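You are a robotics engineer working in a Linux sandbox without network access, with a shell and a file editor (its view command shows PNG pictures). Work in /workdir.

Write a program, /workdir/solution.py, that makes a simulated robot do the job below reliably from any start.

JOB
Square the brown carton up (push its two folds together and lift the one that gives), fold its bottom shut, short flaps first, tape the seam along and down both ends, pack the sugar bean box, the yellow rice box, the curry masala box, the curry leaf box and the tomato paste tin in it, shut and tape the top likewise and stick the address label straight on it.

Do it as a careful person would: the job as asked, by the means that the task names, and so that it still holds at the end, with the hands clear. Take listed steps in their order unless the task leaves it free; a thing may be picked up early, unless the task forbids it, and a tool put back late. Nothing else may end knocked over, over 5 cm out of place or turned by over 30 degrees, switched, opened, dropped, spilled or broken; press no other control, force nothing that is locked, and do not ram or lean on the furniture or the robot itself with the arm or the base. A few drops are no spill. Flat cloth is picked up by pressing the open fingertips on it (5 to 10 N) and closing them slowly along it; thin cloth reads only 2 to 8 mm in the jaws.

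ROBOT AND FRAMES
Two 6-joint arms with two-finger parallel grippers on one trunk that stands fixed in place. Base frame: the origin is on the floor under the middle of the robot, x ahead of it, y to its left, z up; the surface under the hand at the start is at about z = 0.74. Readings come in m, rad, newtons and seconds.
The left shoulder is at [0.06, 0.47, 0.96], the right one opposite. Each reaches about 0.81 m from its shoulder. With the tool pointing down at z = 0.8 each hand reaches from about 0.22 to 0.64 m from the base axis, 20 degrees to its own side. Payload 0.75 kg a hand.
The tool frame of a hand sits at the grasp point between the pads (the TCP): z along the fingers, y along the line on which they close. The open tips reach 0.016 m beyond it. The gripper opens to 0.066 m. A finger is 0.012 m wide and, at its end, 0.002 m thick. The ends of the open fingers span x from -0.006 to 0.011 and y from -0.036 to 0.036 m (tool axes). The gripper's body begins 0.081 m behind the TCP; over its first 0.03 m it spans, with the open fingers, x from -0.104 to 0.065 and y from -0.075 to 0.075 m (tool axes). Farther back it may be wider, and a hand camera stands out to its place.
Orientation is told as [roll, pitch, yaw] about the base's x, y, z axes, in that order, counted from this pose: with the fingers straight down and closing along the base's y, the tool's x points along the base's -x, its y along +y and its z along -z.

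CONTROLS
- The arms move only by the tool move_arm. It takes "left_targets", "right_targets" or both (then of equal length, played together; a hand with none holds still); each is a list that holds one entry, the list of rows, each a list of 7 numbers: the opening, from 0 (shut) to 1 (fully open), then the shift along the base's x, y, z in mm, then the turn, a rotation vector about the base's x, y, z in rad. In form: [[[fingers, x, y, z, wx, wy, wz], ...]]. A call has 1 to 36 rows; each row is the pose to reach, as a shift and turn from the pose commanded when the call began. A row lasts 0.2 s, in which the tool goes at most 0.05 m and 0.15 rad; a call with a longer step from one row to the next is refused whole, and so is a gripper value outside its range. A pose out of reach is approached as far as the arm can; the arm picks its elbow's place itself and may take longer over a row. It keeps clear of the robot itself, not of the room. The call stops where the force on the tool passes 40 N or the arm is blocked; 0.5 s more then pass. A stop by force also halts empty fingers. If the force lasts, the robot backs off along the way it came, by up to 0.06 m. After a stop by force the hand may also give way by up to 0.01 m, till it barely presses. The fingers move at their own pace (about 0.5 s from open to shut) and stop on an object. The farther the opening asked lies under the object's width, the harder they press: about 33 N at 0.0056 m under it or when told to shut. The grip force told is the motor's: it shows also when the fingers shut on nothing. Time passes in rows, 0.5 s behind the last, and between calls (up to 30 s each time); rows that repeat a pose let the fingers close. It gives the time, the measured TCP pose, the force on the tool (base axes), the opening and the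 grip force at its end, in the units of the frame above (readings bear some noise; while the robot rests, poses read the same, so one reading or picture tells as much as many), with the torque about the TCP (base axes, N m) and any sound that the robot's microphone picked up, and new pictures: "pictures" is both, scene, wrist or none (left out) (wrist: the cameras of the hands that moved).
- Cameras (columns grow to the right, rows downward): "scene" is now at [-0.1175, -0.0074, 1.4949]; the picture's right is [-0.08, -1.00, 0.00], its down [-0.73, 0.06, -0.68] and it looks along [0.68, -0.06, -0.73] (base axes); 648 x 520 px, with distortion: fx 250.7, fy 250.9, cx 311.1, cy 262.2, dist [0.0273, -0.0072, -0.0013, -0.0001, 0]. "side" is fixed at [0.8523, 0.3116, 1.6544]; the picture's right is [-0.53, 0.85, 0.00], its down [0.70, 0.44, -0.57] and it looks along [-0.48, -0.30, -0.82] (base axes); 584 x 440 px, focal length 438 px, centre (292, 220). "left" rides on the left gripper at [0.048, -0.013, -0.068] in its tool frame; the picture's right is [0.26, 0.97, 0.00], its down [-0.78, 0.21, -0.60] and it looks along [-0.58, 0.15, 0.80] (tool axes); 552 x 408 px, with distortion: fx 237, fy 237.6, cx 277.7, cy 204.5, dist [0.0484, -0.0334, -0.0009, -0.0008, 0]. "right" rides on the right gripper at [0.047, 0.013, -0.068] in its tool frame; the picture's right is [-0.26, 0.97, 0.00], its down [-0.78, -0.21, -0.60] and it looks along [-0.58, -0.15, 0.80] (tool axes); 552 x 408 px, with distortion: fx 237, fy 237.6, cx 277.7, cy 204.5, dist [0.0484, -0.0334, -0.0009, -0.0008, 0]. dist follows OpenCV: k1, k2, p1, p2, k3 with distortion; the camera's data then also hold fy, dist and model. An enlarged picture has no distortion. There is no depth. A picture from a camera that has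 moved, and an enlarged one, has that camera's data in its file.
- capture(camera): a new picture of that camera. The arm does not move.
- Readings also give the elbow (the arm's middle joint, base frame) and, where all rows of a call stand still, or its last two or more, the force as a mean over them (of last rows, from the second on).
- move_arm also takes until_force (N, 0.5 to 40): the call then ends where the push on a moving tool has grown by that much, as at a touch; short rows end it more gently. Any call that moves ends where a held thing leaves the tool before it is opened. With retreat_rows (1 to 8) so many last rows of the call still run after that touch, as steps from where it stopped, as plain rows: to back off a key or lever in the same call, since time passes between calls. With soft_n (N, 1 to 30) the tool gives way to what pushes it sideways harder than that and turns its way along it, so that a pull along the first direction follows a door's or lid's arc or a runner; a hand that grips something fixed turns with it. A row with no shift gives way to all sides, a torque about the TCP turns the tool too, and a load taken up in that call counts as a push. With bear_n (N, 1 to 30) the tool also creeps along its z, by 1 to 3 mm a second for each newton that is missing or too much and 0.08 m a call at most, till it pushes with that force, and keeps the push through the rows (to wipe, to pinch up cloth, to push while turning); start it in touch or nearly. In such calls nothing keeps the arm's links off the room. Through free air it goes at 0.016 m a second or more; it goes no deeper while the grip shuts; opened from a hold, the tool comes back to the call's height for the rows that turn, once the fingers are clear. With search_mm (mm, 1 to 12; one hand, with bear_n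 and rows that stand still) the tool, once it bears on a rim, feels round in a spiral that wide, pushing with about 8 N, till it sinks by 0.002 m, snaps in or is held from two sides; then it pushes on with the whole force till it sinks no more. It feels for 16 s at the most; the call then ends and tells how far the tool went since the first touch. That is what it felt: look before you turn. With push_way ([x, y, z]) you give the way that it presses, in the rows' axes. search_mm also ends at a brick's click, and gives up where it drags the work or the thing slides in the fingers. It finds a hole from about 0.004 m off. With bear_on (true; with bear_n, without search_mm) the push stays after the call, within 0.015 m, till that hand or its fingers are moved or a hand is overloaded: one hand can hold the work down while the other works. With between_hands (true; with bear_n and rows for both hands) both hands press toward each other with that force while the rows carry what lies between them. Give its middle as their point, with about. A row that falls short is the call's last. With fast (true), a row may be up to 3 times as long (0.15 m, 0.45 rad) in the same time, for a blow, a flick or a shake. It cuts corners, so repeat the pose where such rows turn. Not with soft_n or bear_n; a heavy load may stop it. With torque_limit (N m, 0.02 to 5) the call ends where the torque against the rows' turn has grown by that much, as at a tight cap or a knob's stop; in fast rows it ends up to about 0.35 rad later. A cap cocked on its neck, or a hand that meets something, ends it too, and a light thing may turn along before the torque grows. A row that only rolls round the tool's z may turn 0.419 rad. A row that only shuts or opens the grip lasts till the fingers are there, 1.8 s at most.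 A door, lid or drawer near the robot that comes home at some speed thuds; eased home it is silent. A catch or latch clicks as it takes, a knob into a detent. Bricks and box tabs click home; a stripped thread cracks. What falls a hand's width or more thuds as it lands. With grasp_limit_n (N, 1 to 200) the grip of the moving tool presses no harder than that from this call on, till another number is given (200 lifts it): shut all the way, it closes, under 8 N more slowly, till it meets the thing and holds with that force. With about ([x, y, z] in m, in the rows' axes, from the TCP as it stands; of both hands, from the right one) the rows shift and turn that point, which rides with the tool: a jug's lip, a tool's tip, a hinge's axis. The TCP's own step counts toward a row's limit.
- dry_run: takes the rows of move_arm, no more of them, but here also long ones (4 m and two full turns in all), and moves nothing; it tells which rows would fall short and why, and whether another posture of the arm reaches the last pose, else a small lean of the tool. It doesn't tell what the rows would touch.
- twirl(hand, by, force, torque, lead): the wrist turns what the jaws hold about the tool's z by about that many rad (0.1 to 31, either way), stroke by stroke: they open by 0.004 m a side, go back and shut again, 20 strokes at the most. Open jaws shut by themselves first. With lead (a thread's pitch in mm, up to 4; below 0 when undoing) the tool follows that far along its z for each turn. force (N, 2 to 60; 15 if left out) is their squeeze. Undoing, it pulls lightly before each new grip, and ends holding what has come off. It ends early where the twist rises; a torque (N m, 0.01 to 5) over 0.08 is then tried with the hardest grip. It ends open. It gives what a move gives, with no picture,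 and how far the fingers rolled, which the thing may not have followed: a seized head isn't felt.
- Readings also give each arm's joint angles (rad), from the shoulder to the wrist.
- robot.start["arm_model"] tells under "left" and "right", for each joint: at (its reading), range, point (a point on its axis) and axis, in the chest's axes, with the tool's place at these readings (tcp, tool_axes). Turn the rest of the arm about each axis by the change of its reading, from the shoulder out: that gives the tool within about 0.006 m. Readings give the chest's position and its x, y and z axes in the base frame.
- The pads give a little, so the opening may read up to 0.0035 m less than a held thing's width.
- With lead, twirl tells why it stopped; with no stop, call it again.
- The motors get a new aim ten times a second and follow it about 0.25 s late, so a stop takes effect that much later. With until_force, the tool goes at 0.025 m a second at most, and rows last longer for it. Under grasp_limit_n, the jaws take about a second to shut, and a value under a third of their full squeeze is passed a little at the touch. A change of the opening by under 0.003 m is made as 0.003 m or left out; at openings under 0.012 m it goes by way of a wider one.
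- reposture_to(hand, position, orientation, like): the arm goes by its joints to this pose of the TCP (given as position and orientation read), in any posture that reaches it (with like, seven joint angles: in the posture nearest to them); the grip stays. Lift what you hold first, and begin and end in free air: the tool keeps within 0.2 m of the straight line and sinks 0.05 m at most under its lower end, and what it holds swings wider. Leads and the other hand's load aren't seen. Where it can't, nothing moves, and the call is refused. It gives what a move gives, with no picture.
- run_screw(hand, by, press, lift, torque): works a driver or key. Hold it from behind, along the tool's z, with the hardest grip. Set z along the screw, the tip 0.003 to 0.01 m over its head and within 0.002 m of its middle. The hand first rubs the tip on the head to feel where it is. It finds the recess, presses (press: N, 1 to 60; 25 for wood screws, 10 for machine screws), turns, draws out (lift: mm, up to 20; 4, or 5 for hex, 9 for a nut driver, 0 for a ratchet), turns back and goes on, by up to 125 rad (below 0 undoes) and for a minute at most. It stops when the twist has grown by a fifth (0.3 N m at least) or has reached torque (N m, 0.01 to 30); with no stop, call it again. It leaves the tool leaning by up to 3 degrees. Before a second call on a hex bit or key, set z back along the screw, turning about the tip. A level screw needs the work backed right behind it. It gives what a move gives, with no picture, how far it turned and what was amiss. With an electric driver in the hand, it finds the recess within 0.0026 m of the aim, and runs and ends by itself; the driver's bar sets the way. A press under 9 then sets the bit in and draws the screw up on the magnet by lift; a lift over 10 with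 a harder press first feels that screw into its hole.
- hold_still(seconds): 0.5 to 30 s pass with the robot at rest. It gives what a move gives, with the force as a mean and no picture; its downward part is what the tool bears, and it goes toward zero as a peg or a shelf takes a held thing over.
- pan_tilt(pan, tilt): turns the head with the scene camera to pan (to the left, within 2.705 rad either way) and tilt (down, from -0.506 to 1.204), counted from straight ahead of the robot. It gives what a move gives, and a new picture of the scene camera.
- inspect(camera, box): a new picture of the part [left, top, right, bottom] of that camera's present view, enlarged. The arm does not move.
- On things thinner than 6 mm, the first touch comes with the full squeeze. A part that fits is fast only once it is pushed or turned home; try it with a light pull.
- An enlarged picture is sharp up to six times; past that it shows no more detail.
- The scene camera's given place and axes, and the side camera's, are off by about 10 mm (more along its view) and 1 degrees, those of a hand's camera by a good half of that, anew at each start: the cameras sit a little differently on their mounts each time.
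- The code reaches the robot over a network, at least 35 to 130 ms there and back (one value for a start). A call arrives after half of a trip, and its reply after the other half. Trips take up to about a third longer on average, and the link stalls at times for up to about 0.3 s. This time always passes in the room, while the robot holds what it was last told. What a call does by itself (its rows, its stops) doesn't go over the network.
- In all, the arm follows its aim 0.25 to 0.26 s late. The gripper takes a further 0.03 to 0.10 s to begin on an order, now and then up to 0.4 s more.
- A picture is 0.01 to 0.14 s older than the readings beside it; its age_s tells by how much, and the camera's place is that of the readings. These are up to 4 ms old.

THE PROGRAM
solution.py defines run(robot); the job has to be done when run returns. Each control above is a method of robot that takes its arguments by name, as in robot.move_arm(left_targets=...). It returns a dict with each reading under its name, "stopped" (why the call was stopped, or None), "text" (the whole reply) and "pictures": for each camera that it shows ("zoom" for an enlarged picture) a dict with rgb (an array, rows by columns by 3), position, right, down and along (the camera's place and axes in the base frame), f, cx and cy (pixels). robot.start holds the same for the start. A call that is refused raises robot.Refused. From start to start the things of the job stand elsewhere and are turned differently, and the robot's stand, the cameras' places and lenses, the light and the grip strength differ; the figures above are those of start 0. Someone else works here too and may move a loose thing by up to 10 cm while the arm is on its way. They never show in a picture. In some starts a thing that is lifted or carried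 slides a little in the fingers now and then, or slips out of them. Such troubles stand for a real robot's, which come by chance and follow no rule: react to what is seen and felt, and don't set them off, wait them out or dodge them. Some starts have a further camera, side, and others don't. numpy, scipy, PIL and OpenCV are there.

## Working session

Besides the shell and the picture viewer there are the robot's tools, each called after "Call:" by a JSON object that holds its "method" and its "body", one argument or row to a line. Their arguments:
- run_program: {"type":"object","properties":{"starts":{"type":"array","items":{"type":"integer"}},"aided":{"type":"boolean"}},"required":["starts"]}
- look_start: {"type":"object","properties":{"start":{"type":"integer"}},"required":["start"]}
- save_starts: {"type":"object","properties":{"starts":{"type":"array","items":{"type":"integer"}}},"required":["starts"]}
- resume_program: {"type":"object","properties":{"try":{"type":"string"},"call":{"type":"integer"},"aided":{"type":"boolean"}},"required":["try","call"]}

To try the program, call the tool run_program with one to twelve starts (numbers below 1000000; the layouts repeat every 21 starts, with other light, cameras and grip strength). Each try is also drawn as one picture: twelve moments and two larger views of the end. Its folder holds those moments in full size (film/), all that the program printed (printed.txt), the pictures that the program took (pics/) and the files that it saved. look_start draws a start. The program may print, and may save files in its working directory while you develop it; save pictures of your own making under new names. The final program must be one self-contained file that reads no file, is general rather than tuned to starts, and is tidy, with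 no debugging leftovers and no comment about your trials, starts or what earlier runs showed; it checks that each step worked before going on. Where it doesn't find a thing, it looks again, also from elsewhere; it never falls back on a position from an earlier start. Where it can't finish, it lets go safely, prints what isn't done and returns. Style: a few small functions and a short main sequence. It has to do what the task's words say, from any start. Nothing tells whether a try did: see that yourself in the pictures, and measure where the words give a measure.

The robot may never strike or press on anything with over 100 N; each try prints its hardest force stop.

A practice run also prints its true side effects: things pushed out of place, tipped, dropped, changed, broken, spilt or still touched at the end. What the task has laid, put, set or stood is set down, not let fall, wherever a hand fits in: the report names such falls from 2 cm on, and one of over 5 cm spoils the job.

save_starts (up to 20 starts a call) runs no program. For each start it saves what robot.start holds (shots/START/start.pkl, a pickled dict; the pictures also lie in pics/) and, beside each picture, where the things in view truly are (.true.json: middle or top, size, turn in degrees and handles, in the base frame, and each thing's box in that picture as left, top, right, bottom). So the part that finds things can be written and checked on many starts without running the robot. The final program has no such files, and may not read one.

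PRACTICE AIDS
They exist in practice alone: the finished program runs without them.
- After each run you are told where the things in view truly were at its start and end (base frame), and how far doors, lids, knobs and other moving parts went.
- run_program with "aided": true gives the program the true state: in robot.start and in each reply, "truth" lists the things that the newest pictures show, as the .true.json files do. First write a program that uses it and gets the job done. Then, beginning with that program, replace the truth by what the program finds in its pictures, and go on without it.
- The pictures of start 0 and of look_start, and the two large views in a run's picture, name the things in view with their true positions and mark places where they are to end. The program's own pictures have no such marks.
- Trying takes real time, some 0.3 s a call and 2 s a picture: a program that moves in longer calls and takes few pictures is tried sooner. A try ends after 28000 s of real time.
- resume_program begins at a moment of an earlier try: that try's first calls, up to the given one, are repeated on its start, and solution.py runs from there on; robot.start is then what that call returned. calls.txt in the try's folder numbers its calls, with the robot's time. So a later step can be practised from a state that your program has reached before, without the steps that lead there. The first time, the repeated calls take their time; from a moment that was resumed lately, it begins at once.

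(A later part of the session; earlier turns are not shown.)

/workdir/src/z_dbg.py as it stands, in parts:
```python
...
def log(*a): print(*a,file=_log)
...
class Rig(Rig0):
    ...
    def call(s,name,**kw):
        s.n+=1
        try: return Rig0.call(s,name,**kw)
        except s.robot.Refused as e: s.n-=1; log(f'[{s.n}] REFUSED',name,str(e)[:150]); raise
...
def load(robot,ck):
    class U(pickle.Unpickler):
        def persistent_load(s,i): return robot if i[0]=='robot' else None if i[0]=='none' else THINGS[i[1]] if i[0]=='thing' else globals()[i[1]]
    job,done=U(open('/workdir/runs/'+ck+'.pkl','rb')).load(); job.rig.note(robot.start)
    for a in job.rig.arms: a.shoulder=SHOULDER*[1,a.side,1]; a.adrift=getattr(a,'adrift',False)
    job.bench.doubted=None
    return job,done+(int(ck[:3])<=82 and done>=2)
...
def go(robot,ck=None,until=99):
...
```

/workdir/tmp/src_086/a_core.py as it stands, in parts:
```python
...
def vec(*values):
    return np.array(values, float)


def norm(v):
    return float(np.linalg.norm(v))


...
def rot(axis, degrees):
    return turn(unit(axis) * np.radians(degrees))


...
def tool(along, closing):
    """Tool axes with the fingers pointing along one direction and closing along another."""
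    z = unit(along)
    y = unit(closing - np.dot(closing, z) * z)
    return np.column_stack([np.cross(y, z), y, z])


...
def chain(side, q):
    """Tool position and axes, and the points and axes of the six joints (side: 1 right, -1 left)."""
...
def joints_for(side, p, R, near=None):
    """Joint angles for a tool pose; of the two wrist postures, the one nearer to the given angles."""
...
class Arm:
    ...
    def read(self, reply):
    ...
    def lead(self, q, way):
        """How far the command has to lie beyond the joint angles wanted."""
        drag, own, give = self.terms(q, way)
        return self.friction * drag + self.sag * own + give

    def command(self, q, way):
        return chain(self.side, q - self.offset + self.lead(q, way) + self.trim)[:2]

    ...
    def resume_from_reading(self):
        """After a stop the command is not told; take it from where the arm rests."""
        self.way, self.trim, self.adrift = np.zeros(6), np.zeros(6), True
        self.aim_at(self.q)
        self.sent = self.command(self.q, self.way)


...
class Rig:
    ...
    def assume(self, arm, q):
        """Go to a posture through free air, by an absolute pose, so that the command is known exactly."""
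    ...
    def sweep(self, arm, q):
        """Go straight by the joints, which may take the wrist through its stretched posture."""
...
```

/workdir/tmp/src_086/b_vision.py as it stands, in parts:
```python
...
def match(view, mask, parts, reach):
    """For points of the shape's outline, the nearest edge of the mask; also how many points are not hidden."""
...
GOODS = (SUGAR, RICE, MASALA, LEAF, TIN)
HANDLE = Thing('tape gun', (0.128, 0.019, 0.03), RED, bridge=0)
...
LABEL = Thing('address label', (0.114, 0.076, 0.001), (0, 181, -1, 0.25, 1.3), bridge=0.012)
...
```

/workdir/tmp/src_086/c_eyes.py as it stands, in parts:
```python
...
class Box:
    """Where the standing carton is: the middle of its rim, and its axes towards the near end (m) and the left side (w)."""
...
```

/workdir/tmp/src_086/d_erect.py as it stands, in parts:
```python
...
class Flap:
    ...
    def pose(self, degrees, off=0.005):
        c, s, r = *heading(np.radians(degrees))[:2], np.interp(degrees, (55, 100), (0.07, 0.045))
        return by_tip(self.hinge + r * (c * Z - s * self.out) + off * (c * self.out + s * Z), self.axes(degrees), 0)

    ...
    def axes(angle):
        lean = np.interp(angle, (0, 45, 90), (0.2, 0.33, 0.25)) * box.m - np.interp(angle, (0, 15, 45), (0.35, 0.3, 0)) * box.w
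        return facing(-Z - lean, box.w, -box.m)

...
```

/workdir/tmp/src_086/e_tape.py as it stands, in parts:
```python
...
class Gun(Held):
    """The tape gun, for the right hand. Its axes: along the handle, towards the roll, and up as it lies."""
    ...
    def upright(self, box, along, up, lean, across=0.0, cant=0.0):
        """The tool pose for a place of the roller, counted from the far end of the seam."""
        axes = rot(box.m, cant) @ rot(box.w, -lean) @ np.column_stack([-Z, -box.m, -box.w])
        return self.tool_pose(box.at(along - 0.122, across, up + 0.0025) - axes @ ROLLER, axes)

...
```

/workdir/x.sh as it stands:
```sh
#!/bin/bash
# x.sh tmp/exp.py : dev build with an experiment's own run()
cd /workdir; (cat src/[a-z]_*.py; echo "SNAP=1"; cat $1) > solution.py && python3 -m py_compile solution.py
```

Call:
{"method": "resume_program", "body": {
  "try": "086_start48",
  "call": 158,
  "aided": true
}}

```text
start 48: the program ran to its end; ended at 298 s after 36 calls; force stops 1, the hardest at 47 N; side effects: pk gun is still touched; picture: runs/088_start48/film.png
truly, at the start (base frame, m): brown carton middle [0.37, -0.054, 0.742], turned -84.0 degrees; sugar bean box middle [0.46, 0.331, 0.761], turned -103.0 degrees; brown carton inside top [0.325, -0.058, 0.828], turned -84.0 degrees; yellow rice box middle [0.296, 0.207, 0.761], turned -29.0 degrees; curry masala box middle [0.44, 0.176, 0.755], turned 24.0 degrees; curry leaf box middle [0.283, 0.305, 0.754], turned -5.0 degrees; tomato paste tin middle [0.26, -0.394, 0.759], turned -61.0 degrees; address label middle [0.645, 0.067, 0.815], turned -51.0 degrees; brown carton left wall middle [0.366, -0.019, 0.749], turned to 2.0 degrees (shut 90.0, open 0.0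); brown carton front bottom flap middle [0.276, -0.063, 0.742], turned to 0.0 degrees (shut 90.0, open 0.0); brown carton left bottom flap middle [0.277, -0.028, 0.749], turned to 0.0 degrees (shut 90.0, open 0.0); brown carton back wall middle [0.386, -0.223, 0.752], turned to 178.0 degrees (shut 90.0, open 0.0); brown carton back bottom flap middle [0.293, -0.232, 0.752], turned to 0.0 degrees (shut 90.0, open 0.0); brown carton front top flap middle [0.463, -0.045, 0.742], turned to 0.0 degrees (shut 90.0, open 0.0); brown carton left top flap middle [0.456, -0.01, 0.749], turned to 0.0 degrees (shut 90.0, open 0.0); brown carton back top flap middle [0.479, -0.214, 0.752], turned to 0.0 degrees (shut 90.0, open 0.0)
truly, at the end (base frame, m): brown carton middle [0.324, -0.122, 0.876], turned -23.0 degrees; sugar bean box middle [0.46, 0.331, 0.761], turned -103.0 degrees; brown carton inside top [0.359, -0.042, 0.921], turned -23.0 degrees; yellow rice box middle [0.296, 0.207, 0.761], turned -29.0 degrees; curry masala box middle [0.44, 0.176, 0.755], turned 24.0 degrees; curry leaf box middle [0.283, 0.305, 0.754], turned -5.0 degrees; tomato paste tin middle [0.26, -0.394, 0.759], turned -61.0 degrees; address label middle [0.645, 0.067, 0.815], turned -51.0 degrees; red tape gun middle [0.559, -0.128, 0.977], turned -134.0 degrees; brown carton right bottom flap middle [0.434, -0.073, 0.923], turned to 91.0 degrees (shut 90.0, open 0.0); brown carton right wall middle [0.473, -0.092, 0.876], turned to 87.7 degrees (shut 90.0, open 0.0); brown carton back bottom flap middle [0.385, 0.003, 0.953], turned to 53.4 degrees (shut 90.0, open 0.0); brown carton front bottom flap middle [0.338, -0.09, 0.953], turned to 52.9 degrees (shut 90.0, open 0.0); brown carton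 right top flap middle [0.473, -0.092, 0.787], turned to 0.0 degrees (shut 90.0, open 0.0); brown carton back wall middle [0.399, 0.035, 0.876], turned to 92.3 degrees (shut 90.0, open 0.0); brown carton left bottom flap middle [0.289, -0.014, 0.922], turned to 91.4 degrees (shut 90.0, open 0.0)
truly, parts that move: brown carton left wall turns from 90 (shut) to 0 (open) degrees: 2 at the start, 2 to 135 on the way, 87.7 at the end; brown carton front bottom flap turns from 90 (shut) to 0 (open) degrees: 0 at the start, -0.2 to 89.6 on the way, 52.9 at the end; brown carton left bottom flap turns from 90 (shut) to 0 (open) degrees: 0 at the start, -2.8 to 151.3 on the way, 91.4 at the end; brown carton back wall turns from 90 (shut) to 0 (open) degrees: 178 at the start, 45 to 178 on the way, 92.3 at the end; brown carton back bottom flap turns from 90 (shut) to 0 (open) degrees: 0 at the start, -1.1 to 90.3 on the way, 53.4 at the end; brown carton front top flap turns from 90 (shut) to 0 (open) degrees: 0 at the start, -0.9 to 2.7 on the way, 1.6 at the end; brown carton left top flap turns from 90 (shut) to 0 (open) degrees: 0 at the start, 0 to 0 on the way, 0 at the end; brown carton back top flap turns from 90 (shut) to 0 (open) degrees: 0 at the start, 0 to 3.3 on the way, 0.2 at the end
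```

```bash
cd /workdir && tail -22 runs/088_start48/log.txt | cut -c1-300
```

```text
see upturned [ 0.3969 -0.0518] [159.5  90.   65.4] 1.58 
[169]  fbf=52 ftf=1 kbf=49 kw=92 lbf=92 lw=88 rbf=91 ([0.359, -0.131, 0.876], -21.0, 90)
[173] hold l p[ 0.319 -0.025  0.944] dp[ 1 -3 16] dR[-1.4 -1.   0.1] f[ 0 -3 19] w0.0651 q[ 1.2  0.6  1.1 -0.2  1.2 -2.3]
gun lies [ 0.4358 -0.5105  0.6137] 1 home [ 0.4357 -0.5104  0.6133]
gun at hand [ 0.4358 -0.5105  0.6137] [ 0.4359 -0.5104  0.614 ] 0.93
[179] gun [[0.496, -0.447, 0.769], 36.0, 0]
[183] pinch r p[ 0.469 -0.488  0.762] dp[ 0  0 -1] dR[0.5 0.2 0.5] f[-5  1  4] w0.0217 q[-0.3  0.5  2.2 -1.4 -0.6 -2.6]
>> 184 move_arm {'right_targets': [0.0, 1.982, -1.302, 68.719, -0.013, -0.038, -0.007, 5]} [0.4711, -0.5013, 0.8141] [4.6, -2.4, -9.2] [-0.344, 0.368, 0.0, 2.262, -1.51, -0.579, -2.374] [ 0.001  0.002 -0.002 -0.007 -0.001  0.005] [ 0.468 -0.487  0.763] False
>> 185 move_arm {'right_targets': [0.0, -75.348, 101.561, 210.384, 0.444, 0.156, -0.725, 17]} [0.4027, -0.403, 1.029] [5.7, 0.5, -4.1] [0.18, -0.457, 0.0, 2.314, 0.047, 0.504, -2.623] [0. 0. 0. 0. 0. 0.] [ 0.468 -0.487  0.813] False
>> 186 move_arm {'right_targets': [0.0, 122.729, 120.429, 93.546, 1.208, 1.03, -1.035, 21]} [0.5256, -0.2814, 1.1254] [-7.8, -1.5, -7.4] [0.15, 0.211, 0.0, 1.255, 0.651, 1.302, -1.127] [0. 0. 0. 0. 0. 0.] [ 0.407 -0.4    1.033] False
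>> 187 inspect {} None None None [0. 0. 0. 0. 0. 0.] [ 0.526 -0.279  1.122] False
gun [1.  0.7 3.1] [-0.1 -2.4 -0. ] 0.42
>> 188 move_arm {'right_targets': [0.0, 47.517, 168.104, -34.594, -0.052, 0.021, 0.011, 9]} [0.5733, -0.1134, 1.087] [-11.0, -5.0, -9.1] [0.469, 0.693, 0.0, 0.581, 0.456, 1.339, -0.737] [0. 0. 0. 0. 0. 0.] [ 0.526 -0.279  1.122] False
>> 189 move_arm {'right_targets': [0.0, 3.637, -4.784, 1.639, -0.007, -0.013, 0.005, 2]} [0.5758, -0.1152, 1.088] [-8.6, -3.2, -7.5] [0.466, 0.705, 0.0, 0.555, 0.45, 1.353, -0.742] [-0.001  0.007 -0.019 -0.003  0.011 -0.001] [ 0.576 -0.111  1.085] False
>> 190 inspect {} None None None [-0.001  0.007 -0.019 -0.003  0.011 -0.001] [ 0.576 -0.111  1.085] False
gun [1.6 0.2 0.6] [ 0.1  0.8 -0.1] 0.68
[191]  STOP stopped in row 4 (right hand): the arm was blocked; the commanded pose is now the measured one
>> 191 move_arm {'right_targets': [0.0, -32.223, 10.363, 32.526, 0.05, -0.042, 0.0, 4]} [0.5631, -0.1017, 1.0365] [1.5, 0.6, -2.3] [0.497, 0.684, 0.0, 0.749, 0.454, 1.255, -0.75] [-0.001  0.007 -0.019 -0.003  0.011 -0.001] [ 0.576 -0.111  1.085] False
>> 192 move_arm {'left_targets': [1.0, -0.528, 0.279, 92.984, -0.056, -0.02, 0.002, 7], 'right_targets': [0.0, -26.172, -14.72, 98.953, 0.005, -0.035, 0.015, 7]} [0.5526, -0.1103, 1.0838] [10.2, 6.3, -6.8] [0.494, 0.796, 0.0, 0.356, 0.428, 1.569, -0.627] [0. 0. 0. 0. 0. 0.] [ 0.564 -0.098  1.033] Tr
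>> 193 reposture_to {} [0.552, -0.1108, 1.0854] [13.2, 7.4, -5.6] [0.494, 0.792, 0.0, 0.356, 0.428, 1.569, -0.625] [0. 0. 0. 0. 0. 0.] [ 0.55  -0.106  1.113] True
[194]  STOP stopped in row 2 (right hand): the force on the tool passed its limit at 47 N (the readings are from after the stop); the commande
>> 194 move_arm {'right_targets': [0.0, -186.909, -164.195, 20.114, 0.034, -0.036, -0.013, 7]} [0.553, -0.1142, 1.0292] [-7.1, -3.9, -7.0] [0.489, 0.77, 0.0, 0.574, 0.431, 1.478, -0.675] [0. 0. 0. 0. 0. 0.] [ 0.55  -0.106  1.113] True
```

```bash
cd /workdir && cat tmp/s.py | head -30; cat > tmp/r8.py <<'E'
exec(open('/workdir/tmp/s.py').read())
import re
g=Gun.__new__(Gun); g.axes=tool(rot(Y,-44)@-Z,-Y).T; g.origin=g.axes@vec(-.04,0,.006); g.origin,g.axes=rot(Y,-5)@g.origin,rot(Y,-5)@g.axes
def el(pose,rim,*pt):
    p,R=g.upright(Box(pose,rim),*pt); return joints_for(1,p,R)[2]
if __name__=='__main__' and len(sys.argv)>1:
  out=[]
  for f in sorted(glob.glob('/workdir/runs/%s*/log.txt'%sys.argv[1])):
    L=open(f).read().split('\n'); pose=None
    for i,l in enumerate(L):
        m=re.match(r'see (\w+) \[ *(\S+) +(\S+) *\] \[ *([\d.]+)',l)
        if m: pose=vec(float(m[2]),float(m[3].rstrip(']')),np.radians(float(m[4]))); rim=.186 if m[1]=='upturned' else .1025
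        if l.startswith('gun [') and L[i-1].startswith('gun ['):
            out.append((round(el(pose,rim,-.016,-.04,3),2),rim,f.split('/')[-2],pose[:2].round(3).tolist(),round(np.degrees(pose[2])),L[i+1][:60]))
  for o in sorted(out): print(*o)
E
python3 tmp/r8.py 08[26]
```

```text
# offline prelude for the src build
import json,sys,glob,pickle,os
src=''.join(open(f).read() for f in sorted(glob.glob('/workdir/src/[a-y]_*.py')))
exec('\n'.join(l for l in src.split('\n') if not l.endswith('#D')))
np.set_printoptions(precision=3,suppress=True,linewidth=200)
def loadv(f,cam=None):
    d=pickle.load(open(f,'rb')); v=View.__new__(View); v.__dict__.update(d['view']); v.rgb=np.float32(v.rgb)
    cam=cam or 'scene'; d['v']=v.balance(d['white'][cam]); return d
def picview(f):
    c=json.load(open(f[:-4]+'.json')); c=c.get('camera',c) if isinstance(c.get('camera'),dict) else c
    return View(dict(c,rgb=cv2.imread(f)[...,::-1]))
def bgr(v,g=1.2): return np.clip(v.rgb*g,0,255).astype(np.uint8)[...,::-1].copy()
def dots(im,v,parts,col=(255,0,255)):
    for p in v.project(outline(v,parts)[0]@np.concatenate(parts)): cv2.circle(im,tuple(int(a) for a in p),1,col,-1)
    return im
def tile(ims,cols,W=420,names=None):
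    H=int(W*.8); out=[]
    for i,im in enumerate(ims):
        k=min(W/im.shape[1],H/im.shape[0]); im=cv2.resize(im,None,fx=k,fy=k,interpolation=cv2.INTER_AREA); c=np.zeros((H,W,3),np.uint8); c[:im.shape[0],:im.shape[1]]=im[:H,:W]
        if names: cv2.putText(c,str(names[i]),(3,14),0,.45,(0,255,255),1)
        out.append(c)
    while len(out)%cols: out.append(out[0]*0)
    cv2.imwrite('/workdir/tmp/m.png',np.vstack([np.hstack(out[i:i+cols]) for i in range(0,len(out),cols)]))
def truth(n):
    T={t['name']:t for f in glob.glob(f'/workdir/shots/{n}/pics/*.true.json') for t in json.load(open(f))['things']}
    t=T['brown carton back wall']; a=unit(t['axis']); yaw=np.arctan2(a[0],-a[1]); yaw=wrap(yaw+np.pi/2,np.pi)-np.pi/2; u=heading(yaw)
    T['flat']=np.r_[vec(*t['centre'][:2])-.085*u[:2],yaw]
    return T
def fake_arm(side,q=None):
    a=Arm('right' if side>0 else 'left',side); a.q=joints_for(side,PARKED*[1,side,1],DOWN) if q is None else q; a.aim_at(a.q); a.p,a.R=a.aim_p,a.aim_R; return a
0.56 0.186 086_start58 [0.413, -0.06] 163 [356]  STOP stopped in row 4 (right hand): the force on the 
0.68 0.186 086_start58 [0.404, -0.059] 163 [409]  STOP stopped in row 4 (right hand): the force on the 
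0.73 0.186 082_start58 [0.306, 0.006] 174   320 (-0.016, -0.04, 3) [ 0. -0. -9.] [-10.  10.  -1.] 
0.74 0.186 082_start58 [0.306, 0.004] 175   396 (-0.016, -0.04, 3) [ 2.  1. -7.] [-2.  2. -6.] 
0.83 0.186 086_start58 [0.4, -0.056] 160   278 (-0.016, -0.04, 3.0) [-0.  1.  2.] [-11.  11.   0.]  [
0.84 0.186 082_start56 [0.395, -0.056] 160 [175]  STOP stopped in row 4 (right hand): the arm was block
0.84 0.186 086_start48 [0.397, -0.052] 160 [192]  STOP stopped in row 4 (right hand): the force on the 
0.84 0.186 086_start68 [0.4, -0.053] 159   193 (-0.016, -0.04, 3.0) [-0.  1. -2.] [-11.  12.   0.]  [
0.85 0.186 086_start65 [0.398, -0.052] 159   206 (-0.016, -0.04, 3.0) [ 0. -0.  1.] [-10.  11.  -0.]  [
0.87 0.186 082_start60 [0.394, -0.055] 160   209 (-0.016, -0.04, 3) [-1. -0.  1.] [-10.  12.   1.] 
0.87 0.186 086_start61 [0.391, -0.053] 160   188 (-0.016, -0.04, 3.0) [-0.  1. -1.] [-10.  11.   0.]  [
0.87 0.186 086_start64 [0.393, -0.056] 160   203 (-0.016, -0.04, 3.0) [ 1. -0. -0.] [-9. 11. -1.]  [0.2
0.89 0.186 086_start46 [0.389, -0.057] 161   294 (-0.016, -0.04, 3.0) [-1.  1. -0.] [-10.  10.   0.]  [
0.9 0.186 082_start48 [0.386, -0.046] 159   172 (-0.016, -0.04, 3) [ 1.  1. -9.] [-10.  12.  -1.] 
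0.91 0.186 082_start58 [0.389, -0.056] 160   263 (-0.016, -0.04, 3) [ 1.  1. -3.] [-9. 10. -0.] 
0.91 0.186 086_start57 [0.391, -0.055] 159 [216]  STOP stopped in row 5 (right hand): the arm was block
0.91 0.186 086_start59 [0.39, -0.058] 160   248 (-0.016, -0.04, 3.0) [-0.  1.  1.] [-10.  12.   0.]  [
0.92 0.186 082_start52 [0.39, -0.05] 158   187 (-0.016, -0.04, 3) [ -0.  -2. -14.] [-9. 11.  0.] 
0.94 0.186 086_start41 [0.384, -0.062] 161   234 (-0.016, -0.04, 3.0) [-1.  1.  1.] [-10.  11.   0.]  [
0.94 0.186 086_start63 [0.392, -0.056] 158   244 (-0.016, -0.04, 3.0) [ 2. -0.  1.] [-10.  12.   1.]  [
0.96 0.186 082_start51 [0.384, -0.054] 159   217 (-0.016, -0.04, 3) [ -0.  -1. -10.] [-9. 10. -1.] 
1.03 0.186 082_start59 [0.379, -0.059] 158   236 (-0.016, -0.04, 3) [  1.   0. -10.] [-10.  11.   1.] 
1.04 0.186 082_start54 [0.379, -0.064] 159   185 (-0.016, -0.04, 3) [1. 2. 2.] [-8. 10.  1.] 
1.1 0.1025 082_start56 [0.388, -0.03] 160   462 (-0.016, -0.04, 3) [-0.  3.  3.] [-8. 10. -3.] 
1.11 0.1025 082_start51 [0.381, -0.024] 160   469 (-0.016, -0.04, 3) [ 1. -2.  0.] [-8. 11. -3.] 
1.11 0.1025 082_start60 [0.386, -0.026] 160   446 (-0.016, -0.04, 3) [-0.  1.  1.] [-9. 11. -3.] 
1.11 0.1025 086_start68 [0.383, -0.025] 160   417 (-0.016, -0.04, 3.0) [ 1.  1. -1.] [-9. 11. -3.]  [ 0.
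1.12 0.1025 082_start48 [0.388, -0.033] 160   422 (-0.016, -0.04, 3) [ 1.  1. -1.] [-8.  8. -4.] 
1.12 0.1025 086_start46 [0.381, -0.024] 160 [602]  STOP stopped in row 4 (right hand): the arm was block
1.13 0.1025 086_start64 [0.385, -0.036] 160   444 (-0.016, -0.04, 3.0) [-1.  1.  1.] [-7. 10. -4.]  [-0.
1.14 0.1025 086_start61 [0.38, -0.026] 160   417 (-0.016, -0.04, 3.0) [ 0.  0. -1.] [-8. 10. -3.]  [-0.
1.15 0.1025 086_start65 [0.381, -0.029] 159   458 (-0.016, -0.04, 3.0) [-0. -1. -1.] [-8. 10. -3.]  [ 0.
1.16 0.1025 082_start52 [0.382, -0.029] 159   436 (-0.016, -0.04, 3) [ 0.  1. -3.] [-8.  9. -2.] 
1.16 0.1025 082_start54 [0.38, -0.03] 159   411 (-0.016, -0.04, 3) [-0.  1.  1.] [-9. 10. -3.] 
1.16 0.1025 086_start63 [0.38, -0.027] 159   472 (-0.016, -0.04, 3.0) [-3.  2.  4.] [-10.  10.  -2.]  [
1.17 0.1025 086_start59 [0.382, -0.033] 159   601 (-0.016, -0.04, 3.0) [-1.  0. -0.] [-8. 10. -3.]  [-0.
1.19 0.186 082_start56 [0.366, -0.056] 154   225 (-0.016, -0.04, 3) [1. 1. 1.] [-7.  9. -2.] 
1.24 0.186 086_start57 [0.359, -0.055] 153   264 (-0.016, -0.04, 3.0) [-0. -0. -2.] [-7.  8. -2.]  [ 0.
1.47 0.1025 086_start46 [0.342, -0.02] 151   650 (-0.016, -0.04, 3.0) [-2.  1.  1.] [-4.  6. -5.]  [ 0.
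```

```bash
cd /workdir && cat > tmp/r9.py <<'E'
exec(open('/workdir/tmp/r8.py').read().split("if __name__")[0])
import __main__
class Any:
    pass
def loadck(f):
    class U(pickle.Unpickler):
        def persistent_load(s,i): return None if i[0] in('robot','none') else {t.name:t for t in (*GOODS,HANDLE,LABEL)}[i[1]] if i[0]=='thing' else globals()[i[1]]
        def find_class(s,m,n): return globals()[n] if n in globals() and 'numpy' not in m else super().find_class(m,n)
    return U(open(f,'rb')).load()
if len(sys.argv)>1:
  out=[]
  for f in sorted(glob.glob('/workdir/runs/%s*/log.txt'%sys.argv[1])):
    L=open(f).read().split('\n'); pose=None
    for i,l in enumerate(L):
        m=re.match(r'checkpoint (\d+)',l)
        if m: ck=os.path.dirname(f)+f'/ck{m[1]}.pkl'
        m=re.match(r'see (\w+) \[ *(\S+) +(\S+) *\] \[ *([\d.]+)',l)
        if m: pose=vec(float(m[2]),float(m[3].rstrip(']')),np.radians(float(m[4]))); rim=.186 if m[1]=='upturned' else .1025
        if l.startswith('gun [') and L[i-1].startswith('gun ['):
            a=loadck(ck)[0].rig.right; a.load=(4.0,g.origin+g.axes@vec(.11,.005,0)); a.trim=np.zeros(6)
            q0,q=[joints_for(1,*g.upright(Box(pose,rim),al,-.04,3)) for al in(-.04,-.016)]
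            way=np.sign(q-q0); lead=a.lead(q,way); d=a.command(q,way)[0]-chain(1,q-a.offset)[0]
            out.append((round(norm(d),3),f.split('/')[-2],rim,'q2',round(q[2]-a.offset[2],2),lead.round(3),a.friction[1:3].round(3),L[i+1][:70] if 'STOP' in L[i+1] else ''))
  for o in sorted(out,key=lambda o:o[0]): print(*o)
E
python3 tmp/r9.py 08[26]
```

```text
0.027 082_start52 0.186 q2 0.92 [ 0.003 -0.037 -0.007  0.004 -0.011  0.004] [0.013 0.009] 
0.031 082_start59 0.186 q2 1.03 [ 0.003 -0.045 -0.006  0.005 -0.012  0.004] [0.015 0.008] 
0.033 082_start48 0.186 q2 0.91 [ 0.004 -0.048 -0.006  0.005 -0.013  0.006] [0.019 0.009] 
0.033 082_start58 0.186 q2 0.91 [ 0.003 -0.047 -0.007  0.005 -0.011  0.003] [0.015 0.008] 
0.034 082_start58 0.186 q2 0.73 [ 0.003 -0.048 -0.007  0.005 -0.01  -0.004] [0.015 0.008] 
0.034 082_start58 0.186 q2 0.74 [ 0.003 -0.048 -0.007  0.005 -0.01  -0.004] [0.015 0.008] 
0.036 082_start51 0.186 q2 0.95 [ 0.004 -0.056 -0.002  0.005 -0.011  0.006] [0.018 0.012] 
0.036 082_start52 0.1025 q2 1.15 [ 0.003 -0.05  -0.009  0.004 -0.01   0.004] [0.017 0.01 ] 
0.036 086_start57 0.186 q2 1.25 [ 0.003 -0.058 -0.003  0.004 -0.011  0.003] [0.02  0.012] 
0.037 082_start48 0.1025 q2 1.13 [ 0.004 -0.053 -0.006  0.003 -0.013  0.006] [0.019 0.011] 
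0.037 086_start46 0.1025 q2 1.48 [ 0.004 -0.057 -0.007  0.002 -0.013  0.005] [0.021 0.009] 
0.038 082_start56 0.186 q2 1.18 [ 0.004 -0.064  0.001  0.004 -0.012  0.005] [0.025 0.014] 
0.04 082_start54 0.1025 q2 1.17 [ 0.002 -0.058 -0.007  0.005 -0.011  0.002] [0.019 0.007] 
0.04 086_start41 0.186 q2 0.95 [ 0.002 -0.061 -0.003  0.005 -0.011  0.006] [0.021 0.012] 
0.04 086_start61 0.186 q2 0.88 [ 0.003 -0.062 -0.002  0.006 -0.011  0.004] [0.019 0.011] 
0.041 086_start46 0.186 q2 0.89 [ 0.004 -0.063 -0.004  0.006 -0.013  0.005] [0.02 0.01] 
0.041 086_start61 0.1025 q2 1.15 [ 0.002 -0.061 -0.006  0.004 -0.009  0.003] [0.019 0.01 ] 
0.041 086_start63 0.186 q2 0.94 [ 0.003 -0.068  0.003  0.006 -0.013  0.006] [0.022 0.012] 
0.042 082_start51 0.1025 q2 1.1 [ 0.003 -0.062 -0.006  0.004 -0.011  0.005] [0.019 0.01 ] 
0.042 086_start57 0.186 q2 0.92 [ 0.003 -0.064 -0.003  0.005 -0.01   0.003] [0.02  0.012] [216]  STOP stopped in row 5 (right hand): the arm was blocked; the co
0.042 086_start59 0.1025 q2 1.17 [ 0.003 -0.064 -0.004  0.005 -0.011  0.002] [0.02 0.01] 
0.042 086_start68 0.186 q2 0.85 [ 0.004 -0.064 -0.001  0.005 -0.012  0.004] [0.021 0.012] 
0.043 086_start46 0.1025 q2 1.12 [ 0.004 -0.064 -0.007  0.005 -0.012  0.005] [0.021 0.009] [602]  STOP stopped in row 4 (right hand): the arm was blocked; the co
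0.043 086_start59 0.186 q2 0.91 [ 0.004 -0.065 -0.002  0.006 -0.012  0.003] [0.021 0.01 ] 
0.043 086_start63 0.1025 q2 1.16 [ 0.003 -0.068 -0.002  0.005 -0.012  0.004] [0.021 0.011] 
0.043 086_start68 0.1025 q2 1.12 [ 0.004 -0.064 -0.005  0.003 -0.011  0.004] [0.021 0.012] 
0.044 082_start56 0.186 q2 0.84 [ 0.004 -0.07   0.002  0.005 -0.011 -0.006] [0.025 0.014] [175]  STOP stopped in row 4 (right hand): the arm was blocked; the co
0.044 082_start60 0.186 q2 0.87 [ 0.003 -0.066 -0.004  0.006 -0.011  0.004] [0.023 0.01 ] 
0.044 082_start60 0.1025 q2 1.11 [ 0.003 -0.065 -0.006  0.004 -0.01   0.003] [0.022 0.01 ] 
0.044 086_start64 0.186 q2 0.86 [ 0.004 -0.065 -0.004  0.005 -0.011  0.004] [0.022 0.01 ] 
0.044 086_start65 0.186 q2 0.85 [ 0.003 -0.066 -0.002  0.006 -0.012  0.005] [0.022 0.011] 
0.044 086_start65 0.1025 q2 1.15 [ 0.004 -0.065 -0.007  0.006 -0.011  0.003] [0.021 0.01 ] 
0.045 086_start64 0.1025 q2 1.12 [ 0.003 -0.067 -0.006  0.006 -0.01   0.004] [0.022 0.009] 
0.046 082_start54 0.186 q2 1.05 [ 0.002 -0.073 -0.003  0.006 -0.011  0.003] [0.025 0.009] 
0.047 082_start56 0.1025 q2 1.1 [ 0.004 -0.069 -0.007  0.004 -0.011  0.005] [0.023 0.009] 
0.047 086_start48 0.186 q2 0.84 [ 0.004 -0.073  0.001  0.005 -0.013  0.006] [0.023 0.011] [192]  STOP stopped in row 4 (right hand): the force on the tool passe
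0.047 086_start58 0.186 q2 0.83 [ 0.004 -0.07  -0.005  0.006 -0.012 -0.003] [0.023 0.011] 
0.048 086_start58 0.186 q2 0.68 [ 0.004 -0.072 -0.004  0.006 -0.011 -0.003] [0.023 0.011] [409]  STOP stopped in row 4 (right hand): the force on the tool passe
0.05 086_start58 0.186 q2 0.57 [ 0.004 -0.073 -0.004  0.006 -0.011 -0.003] [0.023 0.011] [356]  STOP stopped in row 4 (right hand): the force on the tool passe
```

```bash
cd /workdir && cat > tmp/x3.py <<'E'
class Done(Exception): pass
def start_tape(rig,box,gun):
    arm=gun.arm
    p,R=gun.upright(box,-0.04,-0.04,3); Q=rot(Z,-38); p,R=arm.shoulder+Q@(p-arm.shoulder),Q@R; m=Q@box.m
    def reset():
        rig.sweep(arm,joints_for(1,p+.1*m+.03*Z,R)); rig.assume(arm,joints_for(1,p+.1*m+.03*Z,R)); rig.go(arm,p,R,speed=.1)
        log('reset lag',((arm.sent[0]-arm.read_p)*1000).round(),arm.force,arm.q.round(2))
    def raw(tag,d,n=1,hold=0):
        s0=arm.sent[0]; p0=arm.read_p
        r=rig.call('move_arm',right_targets=[[[0,*(1000*d*min(k,n)/n),0,0,0] for k in range(1,n+hold+1)]])
        arm.sent=(s0+d,arm.sent[1])
        log(tag,(d*1000).round(),'moved',((arm.read_p-p0)*1000).round(),'lag',((arm.sent[0]-arm.read_p)*1000).round(),arm.force,r['stopped'] and r['stopped'][:60])
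        if r['stopped']: arm.resume_from_reading()
        return r['stopped']
    reset()
    for k in range(8):
        if raw('steps',.008*Z+.004*m,1,1): break
    for d,n,h in ((.032*Z+.034*m,3,1),(.032*Z+.034*m,3,0),(.032*Z+.034*m,8,1),(.04*Z,3,1),(.05*Z,3,1),(.05*Z+.05*m,5,3)):
        reset(); raw(f'n{n} h{h}',d,n,h)
    raise SystemExit
SNAP=0
def run(robot):
    global leave_seam
    leave_seam=lambda *a:(_ for _ in ()).throw(SystemExit)
    try: go(robot,'086_start48/ck158',5)
    except SystemExit: pass
E
./x.sh tmp/x3.py
```

```text
(no output)
```

Call:
{"method": "resume_program", "body": {
  "try": "086_start48",
  "call": 158
}}

```text
start 48: the program ran to its end; ended at 325 s after 55 calls; force stops 1, the hardest at 40 N; side effects: pk carton back bottom is still touched; pk carton front bottom is still touched; pk gun is still touched; pk gun does not stay where it was left; picture: runs/089_start48/film.png
truly, at the start (base frame, m): brown carton middle [0.37, -0.054, 0.742], turned -84.0 degrees; sugar bean box middle [0.46, 0.331, 0.761], turned -103.0 degrees; brown carton inside top [0.325, -0.058, 0.828], turned -84.0 degrees; yellow rice box middle [0.296, 0.207, 0.761], turned -29.0 degrees; curry masala box middle [0.44, 0.176, 0.755], turned 24.0 degrees; curry leaf box middle [0.283, 0.305, 0.754], turned -5.0 degrees; tomato paste tin middle [0.26, -0.394, 0.759], turned -61.0 degrees; address label middle [0.645, 0.067, 0.815], turned -51.0 degrees; brown carton left wall middle [0.366, -0.019, 0.749], turned to 2.0 degrees (shut 90.0, open 0.0); brown carton front bottom flap middle [0.276, -0.063, 0.742], turned to 0.0 degrees (shut 90.0, open 0.0); brown carton left bottom flap middle [0.277, -0.028, 0.749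], turned to 0.0 degrees (shut 90.0, open 0.0); brown carton back wall middle [0.386, -0.223, 0.752], turned to 178.0 degrees (shut 90.0, open 0.0); brown carton back bottom flap middle [0.293, -0.232, 0.752], turned to 0.0 degrees (shut 90.0, open 0.0); brown carton front top flap middle [0.463, -0.045, 0.742], turned to 0.0 degrees (shut 90.0, open 0.0); brown carton left top flap middle [0.456, -0.01, 0.749], turned to 0.0 degrees (shut 90.0, open 0.0); brown carton back top flap middle [0.479, -0.214, 0.752], turned to 0.0 degrees (shut 90.0, open 0.0)
truly, at the end (base frame, m): brown carton middle [0.359, -0.132, 0.876], turned -21.0 degrees; sugar bean box middle [0.46, 0.331, 0.761], turned -103.0 degrees; brown carton inside top [0.39, -0.051, 0.921], turned -21.0 degrees; yellow rice box middle [0.296, 0.207, 0.761], turned -29.0 degrees; curry masala box middle [0.44, 0.176, 0.755], turned 24.0 degrees; curry leaf box middle [0.283, 0.305, 0.754], turned -5.0 degrees; tomato paste tin middle [0.26, -0.394, 0.759], turned -61.0 degrees; address label middle [0.645, 0.067, 0.815], turned -51.0 degrees; brown carton left bottom flap middle [0.319, -0.026, 0.922], turned to 91.5 degrees (shut 90.0, open 0.0); brown carton left wall middle [0.28, -0.009, 0.876], turned to 87.7 degrees (shut 90.0, open 0.0); red tape gun middle [0.677, -0.507, 0.956], turned 179.0 degrees; brown carton front bottom flap middle [0.375, -0.092, 0.928], turned to 89.3 degrees (shut 90.0, open 0.0); brown carton back bottom flap middle [0.412, -0.013, 0.927], turned to 90.3 degrees (shut 90.0, open 0.0); brown carton back wall middle [0.427, 0.027, 0.876], turned to 92.3 degrees (shut 90.0, open 0.0); brown carton right bottom flap middle [0.468, -0.079, 0.922], turned to 91.0 degrees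 (shut 90.0, open 0.0); brown carton left top flap middle [0.28, -0.009, 0.787], turned to 0.0 degrees (shut 90.0, open 0.0)
truly, parts that move: brown carton left wall turns from 90 (shut) to 0 (open) degrees: 2 at the start, 2 to 88.2 on the way, 87.7 at the end; brown carton front bottom flap turns from 90 (shut) to 0 (open) degrees: 0 at the start, -0.2 to 89.5 on the way, 89.3 at the end; brown carton left bottom flap turns from 90 (shut) to 0 (open) degrees: 0 at the start, 0 to 99 on the way, 91.5 at the end; brown carton back wall turns from 90 (shut) to 0 (open) degrees: 178 at the start, 91.8 to 178 on the way, 92.3 at the end; brown carton back bottom flap turns from 90 (shut) to 0 (open) degrees: 0 at the start, -1.1 to 90.3 on the way, 90.3 at the end; brown carton front top flap turns from 90 (shut) to 0 (open) degrees: 0 at the start, 0 to 1.5 on the way, 1.5 at the end; brown carton left top flap turns from 90 (shut) to 0 (open) degrees: 0 at the start, 0 to 0 on the way, 0 at the end; brown carton back top flap turns from 90 (shut) to 0 (open) degrees: 0 at the start, 0 to 1.5 on the way, 1.5 at the end
```

```bash
cd /workdir && tail -32 runs/089_start48/log.txt | cut -c1-200
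```

```text
see upturned [ 0.3972 -0.0533] [159.7 103.4   0.1] 1.64 
[164]  l p[ 0.412 -0.014  0.948] dp[-1 -4  7] dR[-1.3  0.   0.2] f[ 5 -6  7] w0.0 q[0.7 0.7 1.  0.7 1.2 1.8]
[164]  r p[ 0.383 -0.094  0.948] dp[2 2 7] dR[ 1.1 -0.8 -0.3] f[2 4 8] w0.0 q[0.7 0.2 1.9 0.6 0.5 2.2]
see upturned [ 0.3968 -0.0521] [159.7  91.1  74.7] 1.62 
[173] hold l p[ 0.318 -0.026  0.944] dp[ 1 -3 17] dR[-1.6 -0.9  0.2] f[ 0 -3 19] w0.0651 q[ 1.2  0.6  1.1 -0.2  1.2 -2.3]
gun lies [ 0.4357 -0.5104  0.6135] 1 home [ 0.4357 -0.5104  0.6133]
gun at hand [ 0.4357 -0.5104  0.6135] [ 0.4359 -0.5104  0.614 ] 0.93
[183] pinch r p[ 0.469 -0.489  0.763] dp[ 1 -2  0] dR[ 0.3 -0.2  0. ] f[-4  0  3] w0.0217 q[-0.3  0.5  2.2 -1.3 -0.6 -2.6]
reset lag [ 1. -1. 18.] [-11.9   3.4  -8.3] [-0.18  0.65  0.68  0.45  1.24 -0.78]
steps [-2.  3.  8.] moved [-1.  2.  6.] lag [-0.  0. 20.] [-11.3   1.1  -9. ] None
steps [-2.  3.  8.] moved [-1.  2.  8.] lag [-1.  1. 20.] [-11.3   3.3  -8.9] None
steps [-2.  3.  8.] moved [-2.  3.  9.] lag [-1.  2. 18.] [-10.6   2.7 -10.1] None
steps [-2.  3.  8.] moved [-2.  3.  7.] lag [-1.  2. 20.] [-9.6  1.6 -9.1] None
steps [-2.  3.  8.] moved [-2.  4. 10.] lag [-2.  1. 18.] [-10.9   1.9  -9.8] None
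steps [-2.  3.  8.] moved [-2.  3.  2.] lag [-2.  1. 24.] [-7.3  2.4 -7.9] None
steps [-2.  3.  8.] moved [-2.  4. 16.] lag [-2.  1. 15.] [-7.6  1.1 -7. ] None
steps [-2.  3.  8.] moved [-2.  2.  8.] lag [-3.  2. 16.] [ 0.  -0.1 -3.5] None
reset lag [ 0.  1. 18.] [-11.9   3.7  -8.7] [-0.19  0.66  0.68  0.45  1.25 -0.77]
n3 h1 [-18.  29.  32.] moved [-9. 27.  8.] lag [-9.  2. 42.] [14.4 -2.2  0.1] None
reset lag [ 1.  1. 17.] [-11.5   2.7  -8.2] [-0.19  0.65  0.68  0.45  1.24 -0.78]
n3 h0 [-18.  29.  32.] moved [-7. 27.  6.] lag [-10.   3.  42.] [13.4 -2.  -0.6] None
reset lag [-1. -1. 15.] [-12.1   2.9  -9.4] [-0.18  0.67  0.64  0.45  1.27 -0.76]
n8 h1 [-18.  29.  32.] moved [-9. 24.  4.] lag [-10.   4.  43.] [13.8 -2.4  0.4] None
reset lag [-1.  1. 17.] [-11.5   2.6  -8. ] [-0.19  0.66  0.67  0.45  1.25 -0.77]
[212]  text: ['right hand : row 3 (row 3: the arm is stretched; short by 0.007 m and 0.0 rad)']
n3 h1 [ 0.  0. 40.] moved [ 2.  0. 34.] lag [-2.  1. 23.] [-2.8  0.2 -4. ] None
[213]  STOP stopped in row 3 (right hand): the force on the tool passed its limit at 40 N (the readings are from after the stop); the commande
```

```bash
cd /workdir && grep -B4 -A1 "does not hold" runs/086_start58/log.txt | cut -c1-170; echo ==57; awk '/checkpoint .* setting it upright/{f=1} f' runs/086_start57/log.txt | cut -c1-180 | head -75
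```

```text
[315] gun [[0.414, -0.338, 0.769], 5.0, 0]
[315] down r p[ 0.373 -0.356  0.76 ] dp[0 1 2] dR[ 0.1 -0.5  0.1] f[ 2  2 -6] w0.022 q[ 0.5  0.5  2.7 -2.7  0.9  0. ]
see upturned [ 0.4124 -0.0601] [163.4  88.2  60.2] 1.62 
[319]  fbf=90 ftf=1 kbf=90 lbf=92 rbf=91 rw=88 ([0.377, -0.146, 0.876], -17.0, 90)
[319] TROUBLE the tape does not hold the flaps tape_shut:1658 check_tape:1632
[319]  l p[0.331 0.419 1.049] dp[ 1 -1 -1] dR[-0.1  0.3  0.3] f[ 2 -1  0] w0.0658 q[ 0.2 -0.3  1.9  0.   1.5  0.2]
==57
checkpoint 351 setting it upright 596 cpu 21
see opened [ 0.3862 -0.0296] [158.4 -33.  -32.6] 1.63 
[352]  ftf=-34 ktf=-33 ltf=-0 rtf=0 ([0.365, -0.114, 0.792], 157.0, 90)
sugar bean box [0.3646 0.1777 0.056 ] left 0.0037
  seen [0.3651 0.1756 0.0278] 0.92
[357] sugar bean box [[0.371, 0.172, 0.761], 0.0, 0]
[359] down l p[0.379 0.177 0.773] dp[ 0  1 -3] dR[-0.2 -0.  -0.1] f[ 3 -1  2] w0.0658 q[ 0.6  0.8  1.4  0.3  1.3 -2.6]
drop -0.0017
[364]  STOP stopped in row 2 (left hand): the force on the tool passed its limit at 48 N (the readings are from after the stop); the commanded
aside [0.36   0.38   0.8132] 0.026
[370] set l p[0.37  0.392 0.775] dp[0 1 0] dR[ 0.7  0.1 -0. ] f[1 1 0] w0.0553 q[ 0.   0.5  2.   0.4  1.  -2.6]
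[373] TROUBLE stopped in row 2 (left hand): the force on the tool passed its limit at 48 N (the readings are from after the  put_in:1961 lay:1918 settle:416
[373]  l p[0.333 0.42  1.049] dp[ 3  0 -1] dR[-0.2  0.6  0.1] f[6 0 3] w0.0653 q[ 0.2 -0.3  1.9  0.   1.5  0.2]
[373]  r p[ 0.331 -0.42   1.049] dp[ 1  0 -1] dR[-0.2  0.1  0.2] f[1 1 0] w0.0325 q[ 0.2 -0.3  1.9 -0.   1.5  0.2]
[374]  ftf=-34 ktf=-34 kw=91 ltf=-0 rtf=27 ([0.341, -0.099, 0.792], 160.0, 90)
see opened [ 0.36   -0.0138] [160.7 -33.  -33.4] 1.57 
[375]  ftf=-34 ktf=-34 kw=91 ltf=-0 rtf=27 ([0.341, -0.099, 0.792], 160.0, 90)
sugar bean box [0.359  0.3811 0.8059] left 0.01
  seen [0.3617 0.3835 0.8292] 0.74
[380] sugar bean box [[0.368, 0.379, 0.761], 46.0, 0]
[384] down l p[0.358 0.383 0.774] dp[-2  1 -2] dR[ 0.1  0.3 -0.2] f[2 0 2] w0.0653 q[ 0.2  0.4  2.2  0.2  0.7 -2.3]
[386]  STOP stopped in row 6 (left hand): the held thing left the tool; the commanded pose is now the measured one
[386] TROUBLE stopped in row 6 (left hand): the held thing left the tool; the commanded pose is now the measured one put_in:1955 pick:1906
[386]  l p[0.366 0.388 0.876] dp[0 0 0] dR[0. 0. 0.] f[1 0 0] w0.0275 q[ 0.2  0.1  2.1  0.2  1.  -2.2]
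[386]  r p[ 0.331 -0.42   1.049] dp[ 1  0 -1] dR[-0.3  0.1  0.2] f[0 0 0] w0.0325 q[ 0.2 -0.3  1.9 -0.   1.5  0.2]
[387]  ftf=-34 kbf=90 ktf=-34 kw=91 rbf=90 rtf=27 rw=89 ([0.341, -0.099, 0.792], 160.0, 90)
see opened [ 0.3601 -0.0139] [160.7 -33.  -33.3] 1.56 
[394]  ftf=-34 ktf=-34 kw=91 ltf=-0 rtf=27 ([0.341, -0.099, 0.792], 160.0, 90)
sugar bean box [0.3651 0.3876 0.8338] left 0.01
  seen [0.3673 0.3893 0.8707] 0.98
[399] sugar bean box [[0.374, 0.386, 0.761], 48.0, 0]
[401] down l p[0.364 0.388 0.774] dp[-2  0 -2] dR[-0.3  0.1 -0.1] f[2 0 2] w0.066 q[ 0.2  0.4  2.2  0.2  0.7 -2.3]
drop 0.0097
[409] set l p[0.311 0.007 0.788] dp[0 0 2] dR[-0.3  0.2 -0.7] f[3 1 9] w0.055 q[1.1 1.1 0.7 0.  1.7 2.2]
see opened [0.3059 0.0174] [171.1 -34.3 -33.2] 1.5 (0, -0.07, 0.07)
[413]  ftf=-36 ktf=-34 kw=92 rtf=56 ([0.303, -0.07, 0.792], 170.0, 90)
yellow rice box [0.3688 0.257  0.11  ] left 0.01
  seen [0.3717 0.2588 0.1102] 1.0
[418] yellow rice box [[0.377, 0.255, 0.761], 5.0, 0]
[420] down l p[0.368 0.259 0.774] dp[-1  0 -2] dR[ 0.2  0.3 -0.2] f[2 0 2] w0.065 q[ 0.5  0.5  1.9  0.1  0.9 -2.6]
drop 0.0095
[427] set l p[0.318 0.003 0.805] dp[13 -7 26] dR[-2.5 -1.8  0.7] f[ 7  0 38] w0.0555 q[ 1.   0.7  1.4  0.1  0.9 -0.8]
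[428]  STOP stopped in row 1 (left hand): the force on the tool passed its limit at 40 N (the readings are from after the stop); the commanded
[428] TROUBLE stopped in row 1 (left hand): the force on the tool passed its limit at 40 N (the readings are from after the  put_in:1964 shift:378
[428]  l p[0.318 0.003 0.807] dp[0 0 0] dR[0. 0. 0.] f[-1  4  7] w0.0555 q[ 1.   0.7  1.4  0.1  0.9 -0.8]
[428]  r p[ 0.331 -0.42   1.049] dp[ 1  0 -1] dR[-0.3  0.   0.2] f[0 0 0] w0.0325 q[ 0.2 -0.3  1.9 -0.   1.5  0.2]
[429]  fbf=90 ftf=-36 kbf=90 kw=92 lbf=90 lw=88 rbf=90 rtf=68 ([0.3, -0.069, 0.793], 170.0, 90)
see opened [0.3047 0.0187] [171.3 -34.3 -33.2] 1.49 
[436]  ftf=-36 ktf=-34 kw=92 rtf=52 ([0.302, -0.069, 0.792], 170.0, 90)
yellow rice box [ 0.3392 -0.024   1.4408] left 0.0066
  seen None 0.0
[461] yellow rice box [[0.337, -0.012, 0.805], 84.0, 7]
[462] TROUBLE the yellow rice box was not where it had been seen put_in:1955 pick:1894
[462]  l p[ 0.335 -0.005  0.976] dp[-1 -1  1] dR[-0.1 -0.   0.3] f[ 0  1 -4] w0.0655 q[ 1.   0.4  1.4  0.3  1.  -0.9]
[462]  r p[ 0.331 -0.42   1.049] dp[ 1  0 -1] dR[-0.3  0.   0.2] f[ 0 -1  0] w0.0325 q[ 0.2 -0.3  1.9 -0.   1.5  0.2]
[463]  fbf=90 ftf=-36 ktf=-34 kw=92 lbf=90 ltf=-0 lw=88 rtf=52 ([0.302, -0.069, 0.792], 170.0, 90)
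see opened [0.3048 0.0185] [171.3 -34.3 -33.4] 1.5 
[469]  ftf=-36 ktf=-34 kw=92 rtf=52 ([0.302, -0.069, 0.792], 170.0, 90)
[505] TROUBLE the yellow rice box was not found put_in:1955 pick:1879 seek:1868 seek:891
[505]  l p[0.331 0.42  1.048] dp[ 1  0 -2] dR[0.1 0.4 0.2] f[ 1 -1  0] w0.0655 q[ 0.2 -0.3  1.9 -0.   1.5  0.2]
[505]  r p[ 0.331 -0.419  1.045] dp[ 1  1 -5] dR[-0.2  0.9  0.1] f[ 0  1 -3] w0.0325 q[ 0.2 -0.3  1.9  0.   1.5  0.2]
[506]  ftf=-36 ktf=-34 kw=92 rtf=52 ([0.302, -0.069, 0.792], 170.0, 90)
see opened [0.3049 0.0185] [171.3 -34.3 -33.3] 1.5 
[507]  ftf=-36 ktf=-34 kw=92 rtf=52 ([0.302, -0.069, 0.792], 170.0, 90)
[543] TROUBLE the yellow rice box was not found put_in:1955 pick:1879 seek:1868 seek:891
[543]  l p[0.331 0.42  1.049] dp[ 1  0 -1] dR[-0.   0.3 -0.1] f[1 0 0] w0.0655 q[ 0.2 -0.3  1.9  0.   1.5  0.2]
[543]  r p[ 0.33  -0.419  1.045] dp[ 0  1 -5] dR[-0.3  1.   0. ] f[-1  1 -4] w0.0325 q[ 0.2 -0.3  1.9 -0.   1.5  0.2]
[544]  ftf=-36 ktf=-34 kw=92 rtf=52 ([0.302, -0.069, 0.792], 170.0, 90)
see opened [0.3049 0.0184] [171.3 -34.3 -33.4] 1.51 
[545]  ftf=-36 ktf=-34 kw=92 rtf=52 ([0.302, -0.069, 0.792], 170.0, 90)
[581] TROUBLE the yellow rice box was not found put_in:1955 pick:1879 seek:1868 seek:891
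[581]  l p[0.331 0.42  1.048] dp[ 1  0 -2] dR[0.1 0.  0.2] f[ 1 -1 -1] w0.0655 q[ 0.2 -0.3  1.9 -0.   1.5  0.2]
[581]  r p[ 0.331 -0.419  1.044] dp[ 1  1 -6] dR[-0.2  1.1 -0.1] f[ 0  0 -4] w0.0325 q[ 0.2 -0.3  1.9  0.   1.5  0.2]
[582]  ftf=-36 ktf=-34 kw=92 rtf=52 ([0.302, -0.069, 0.792], 170.0, 90)
[582] TROUBLE the yellow rice box was not found pack:1972
```

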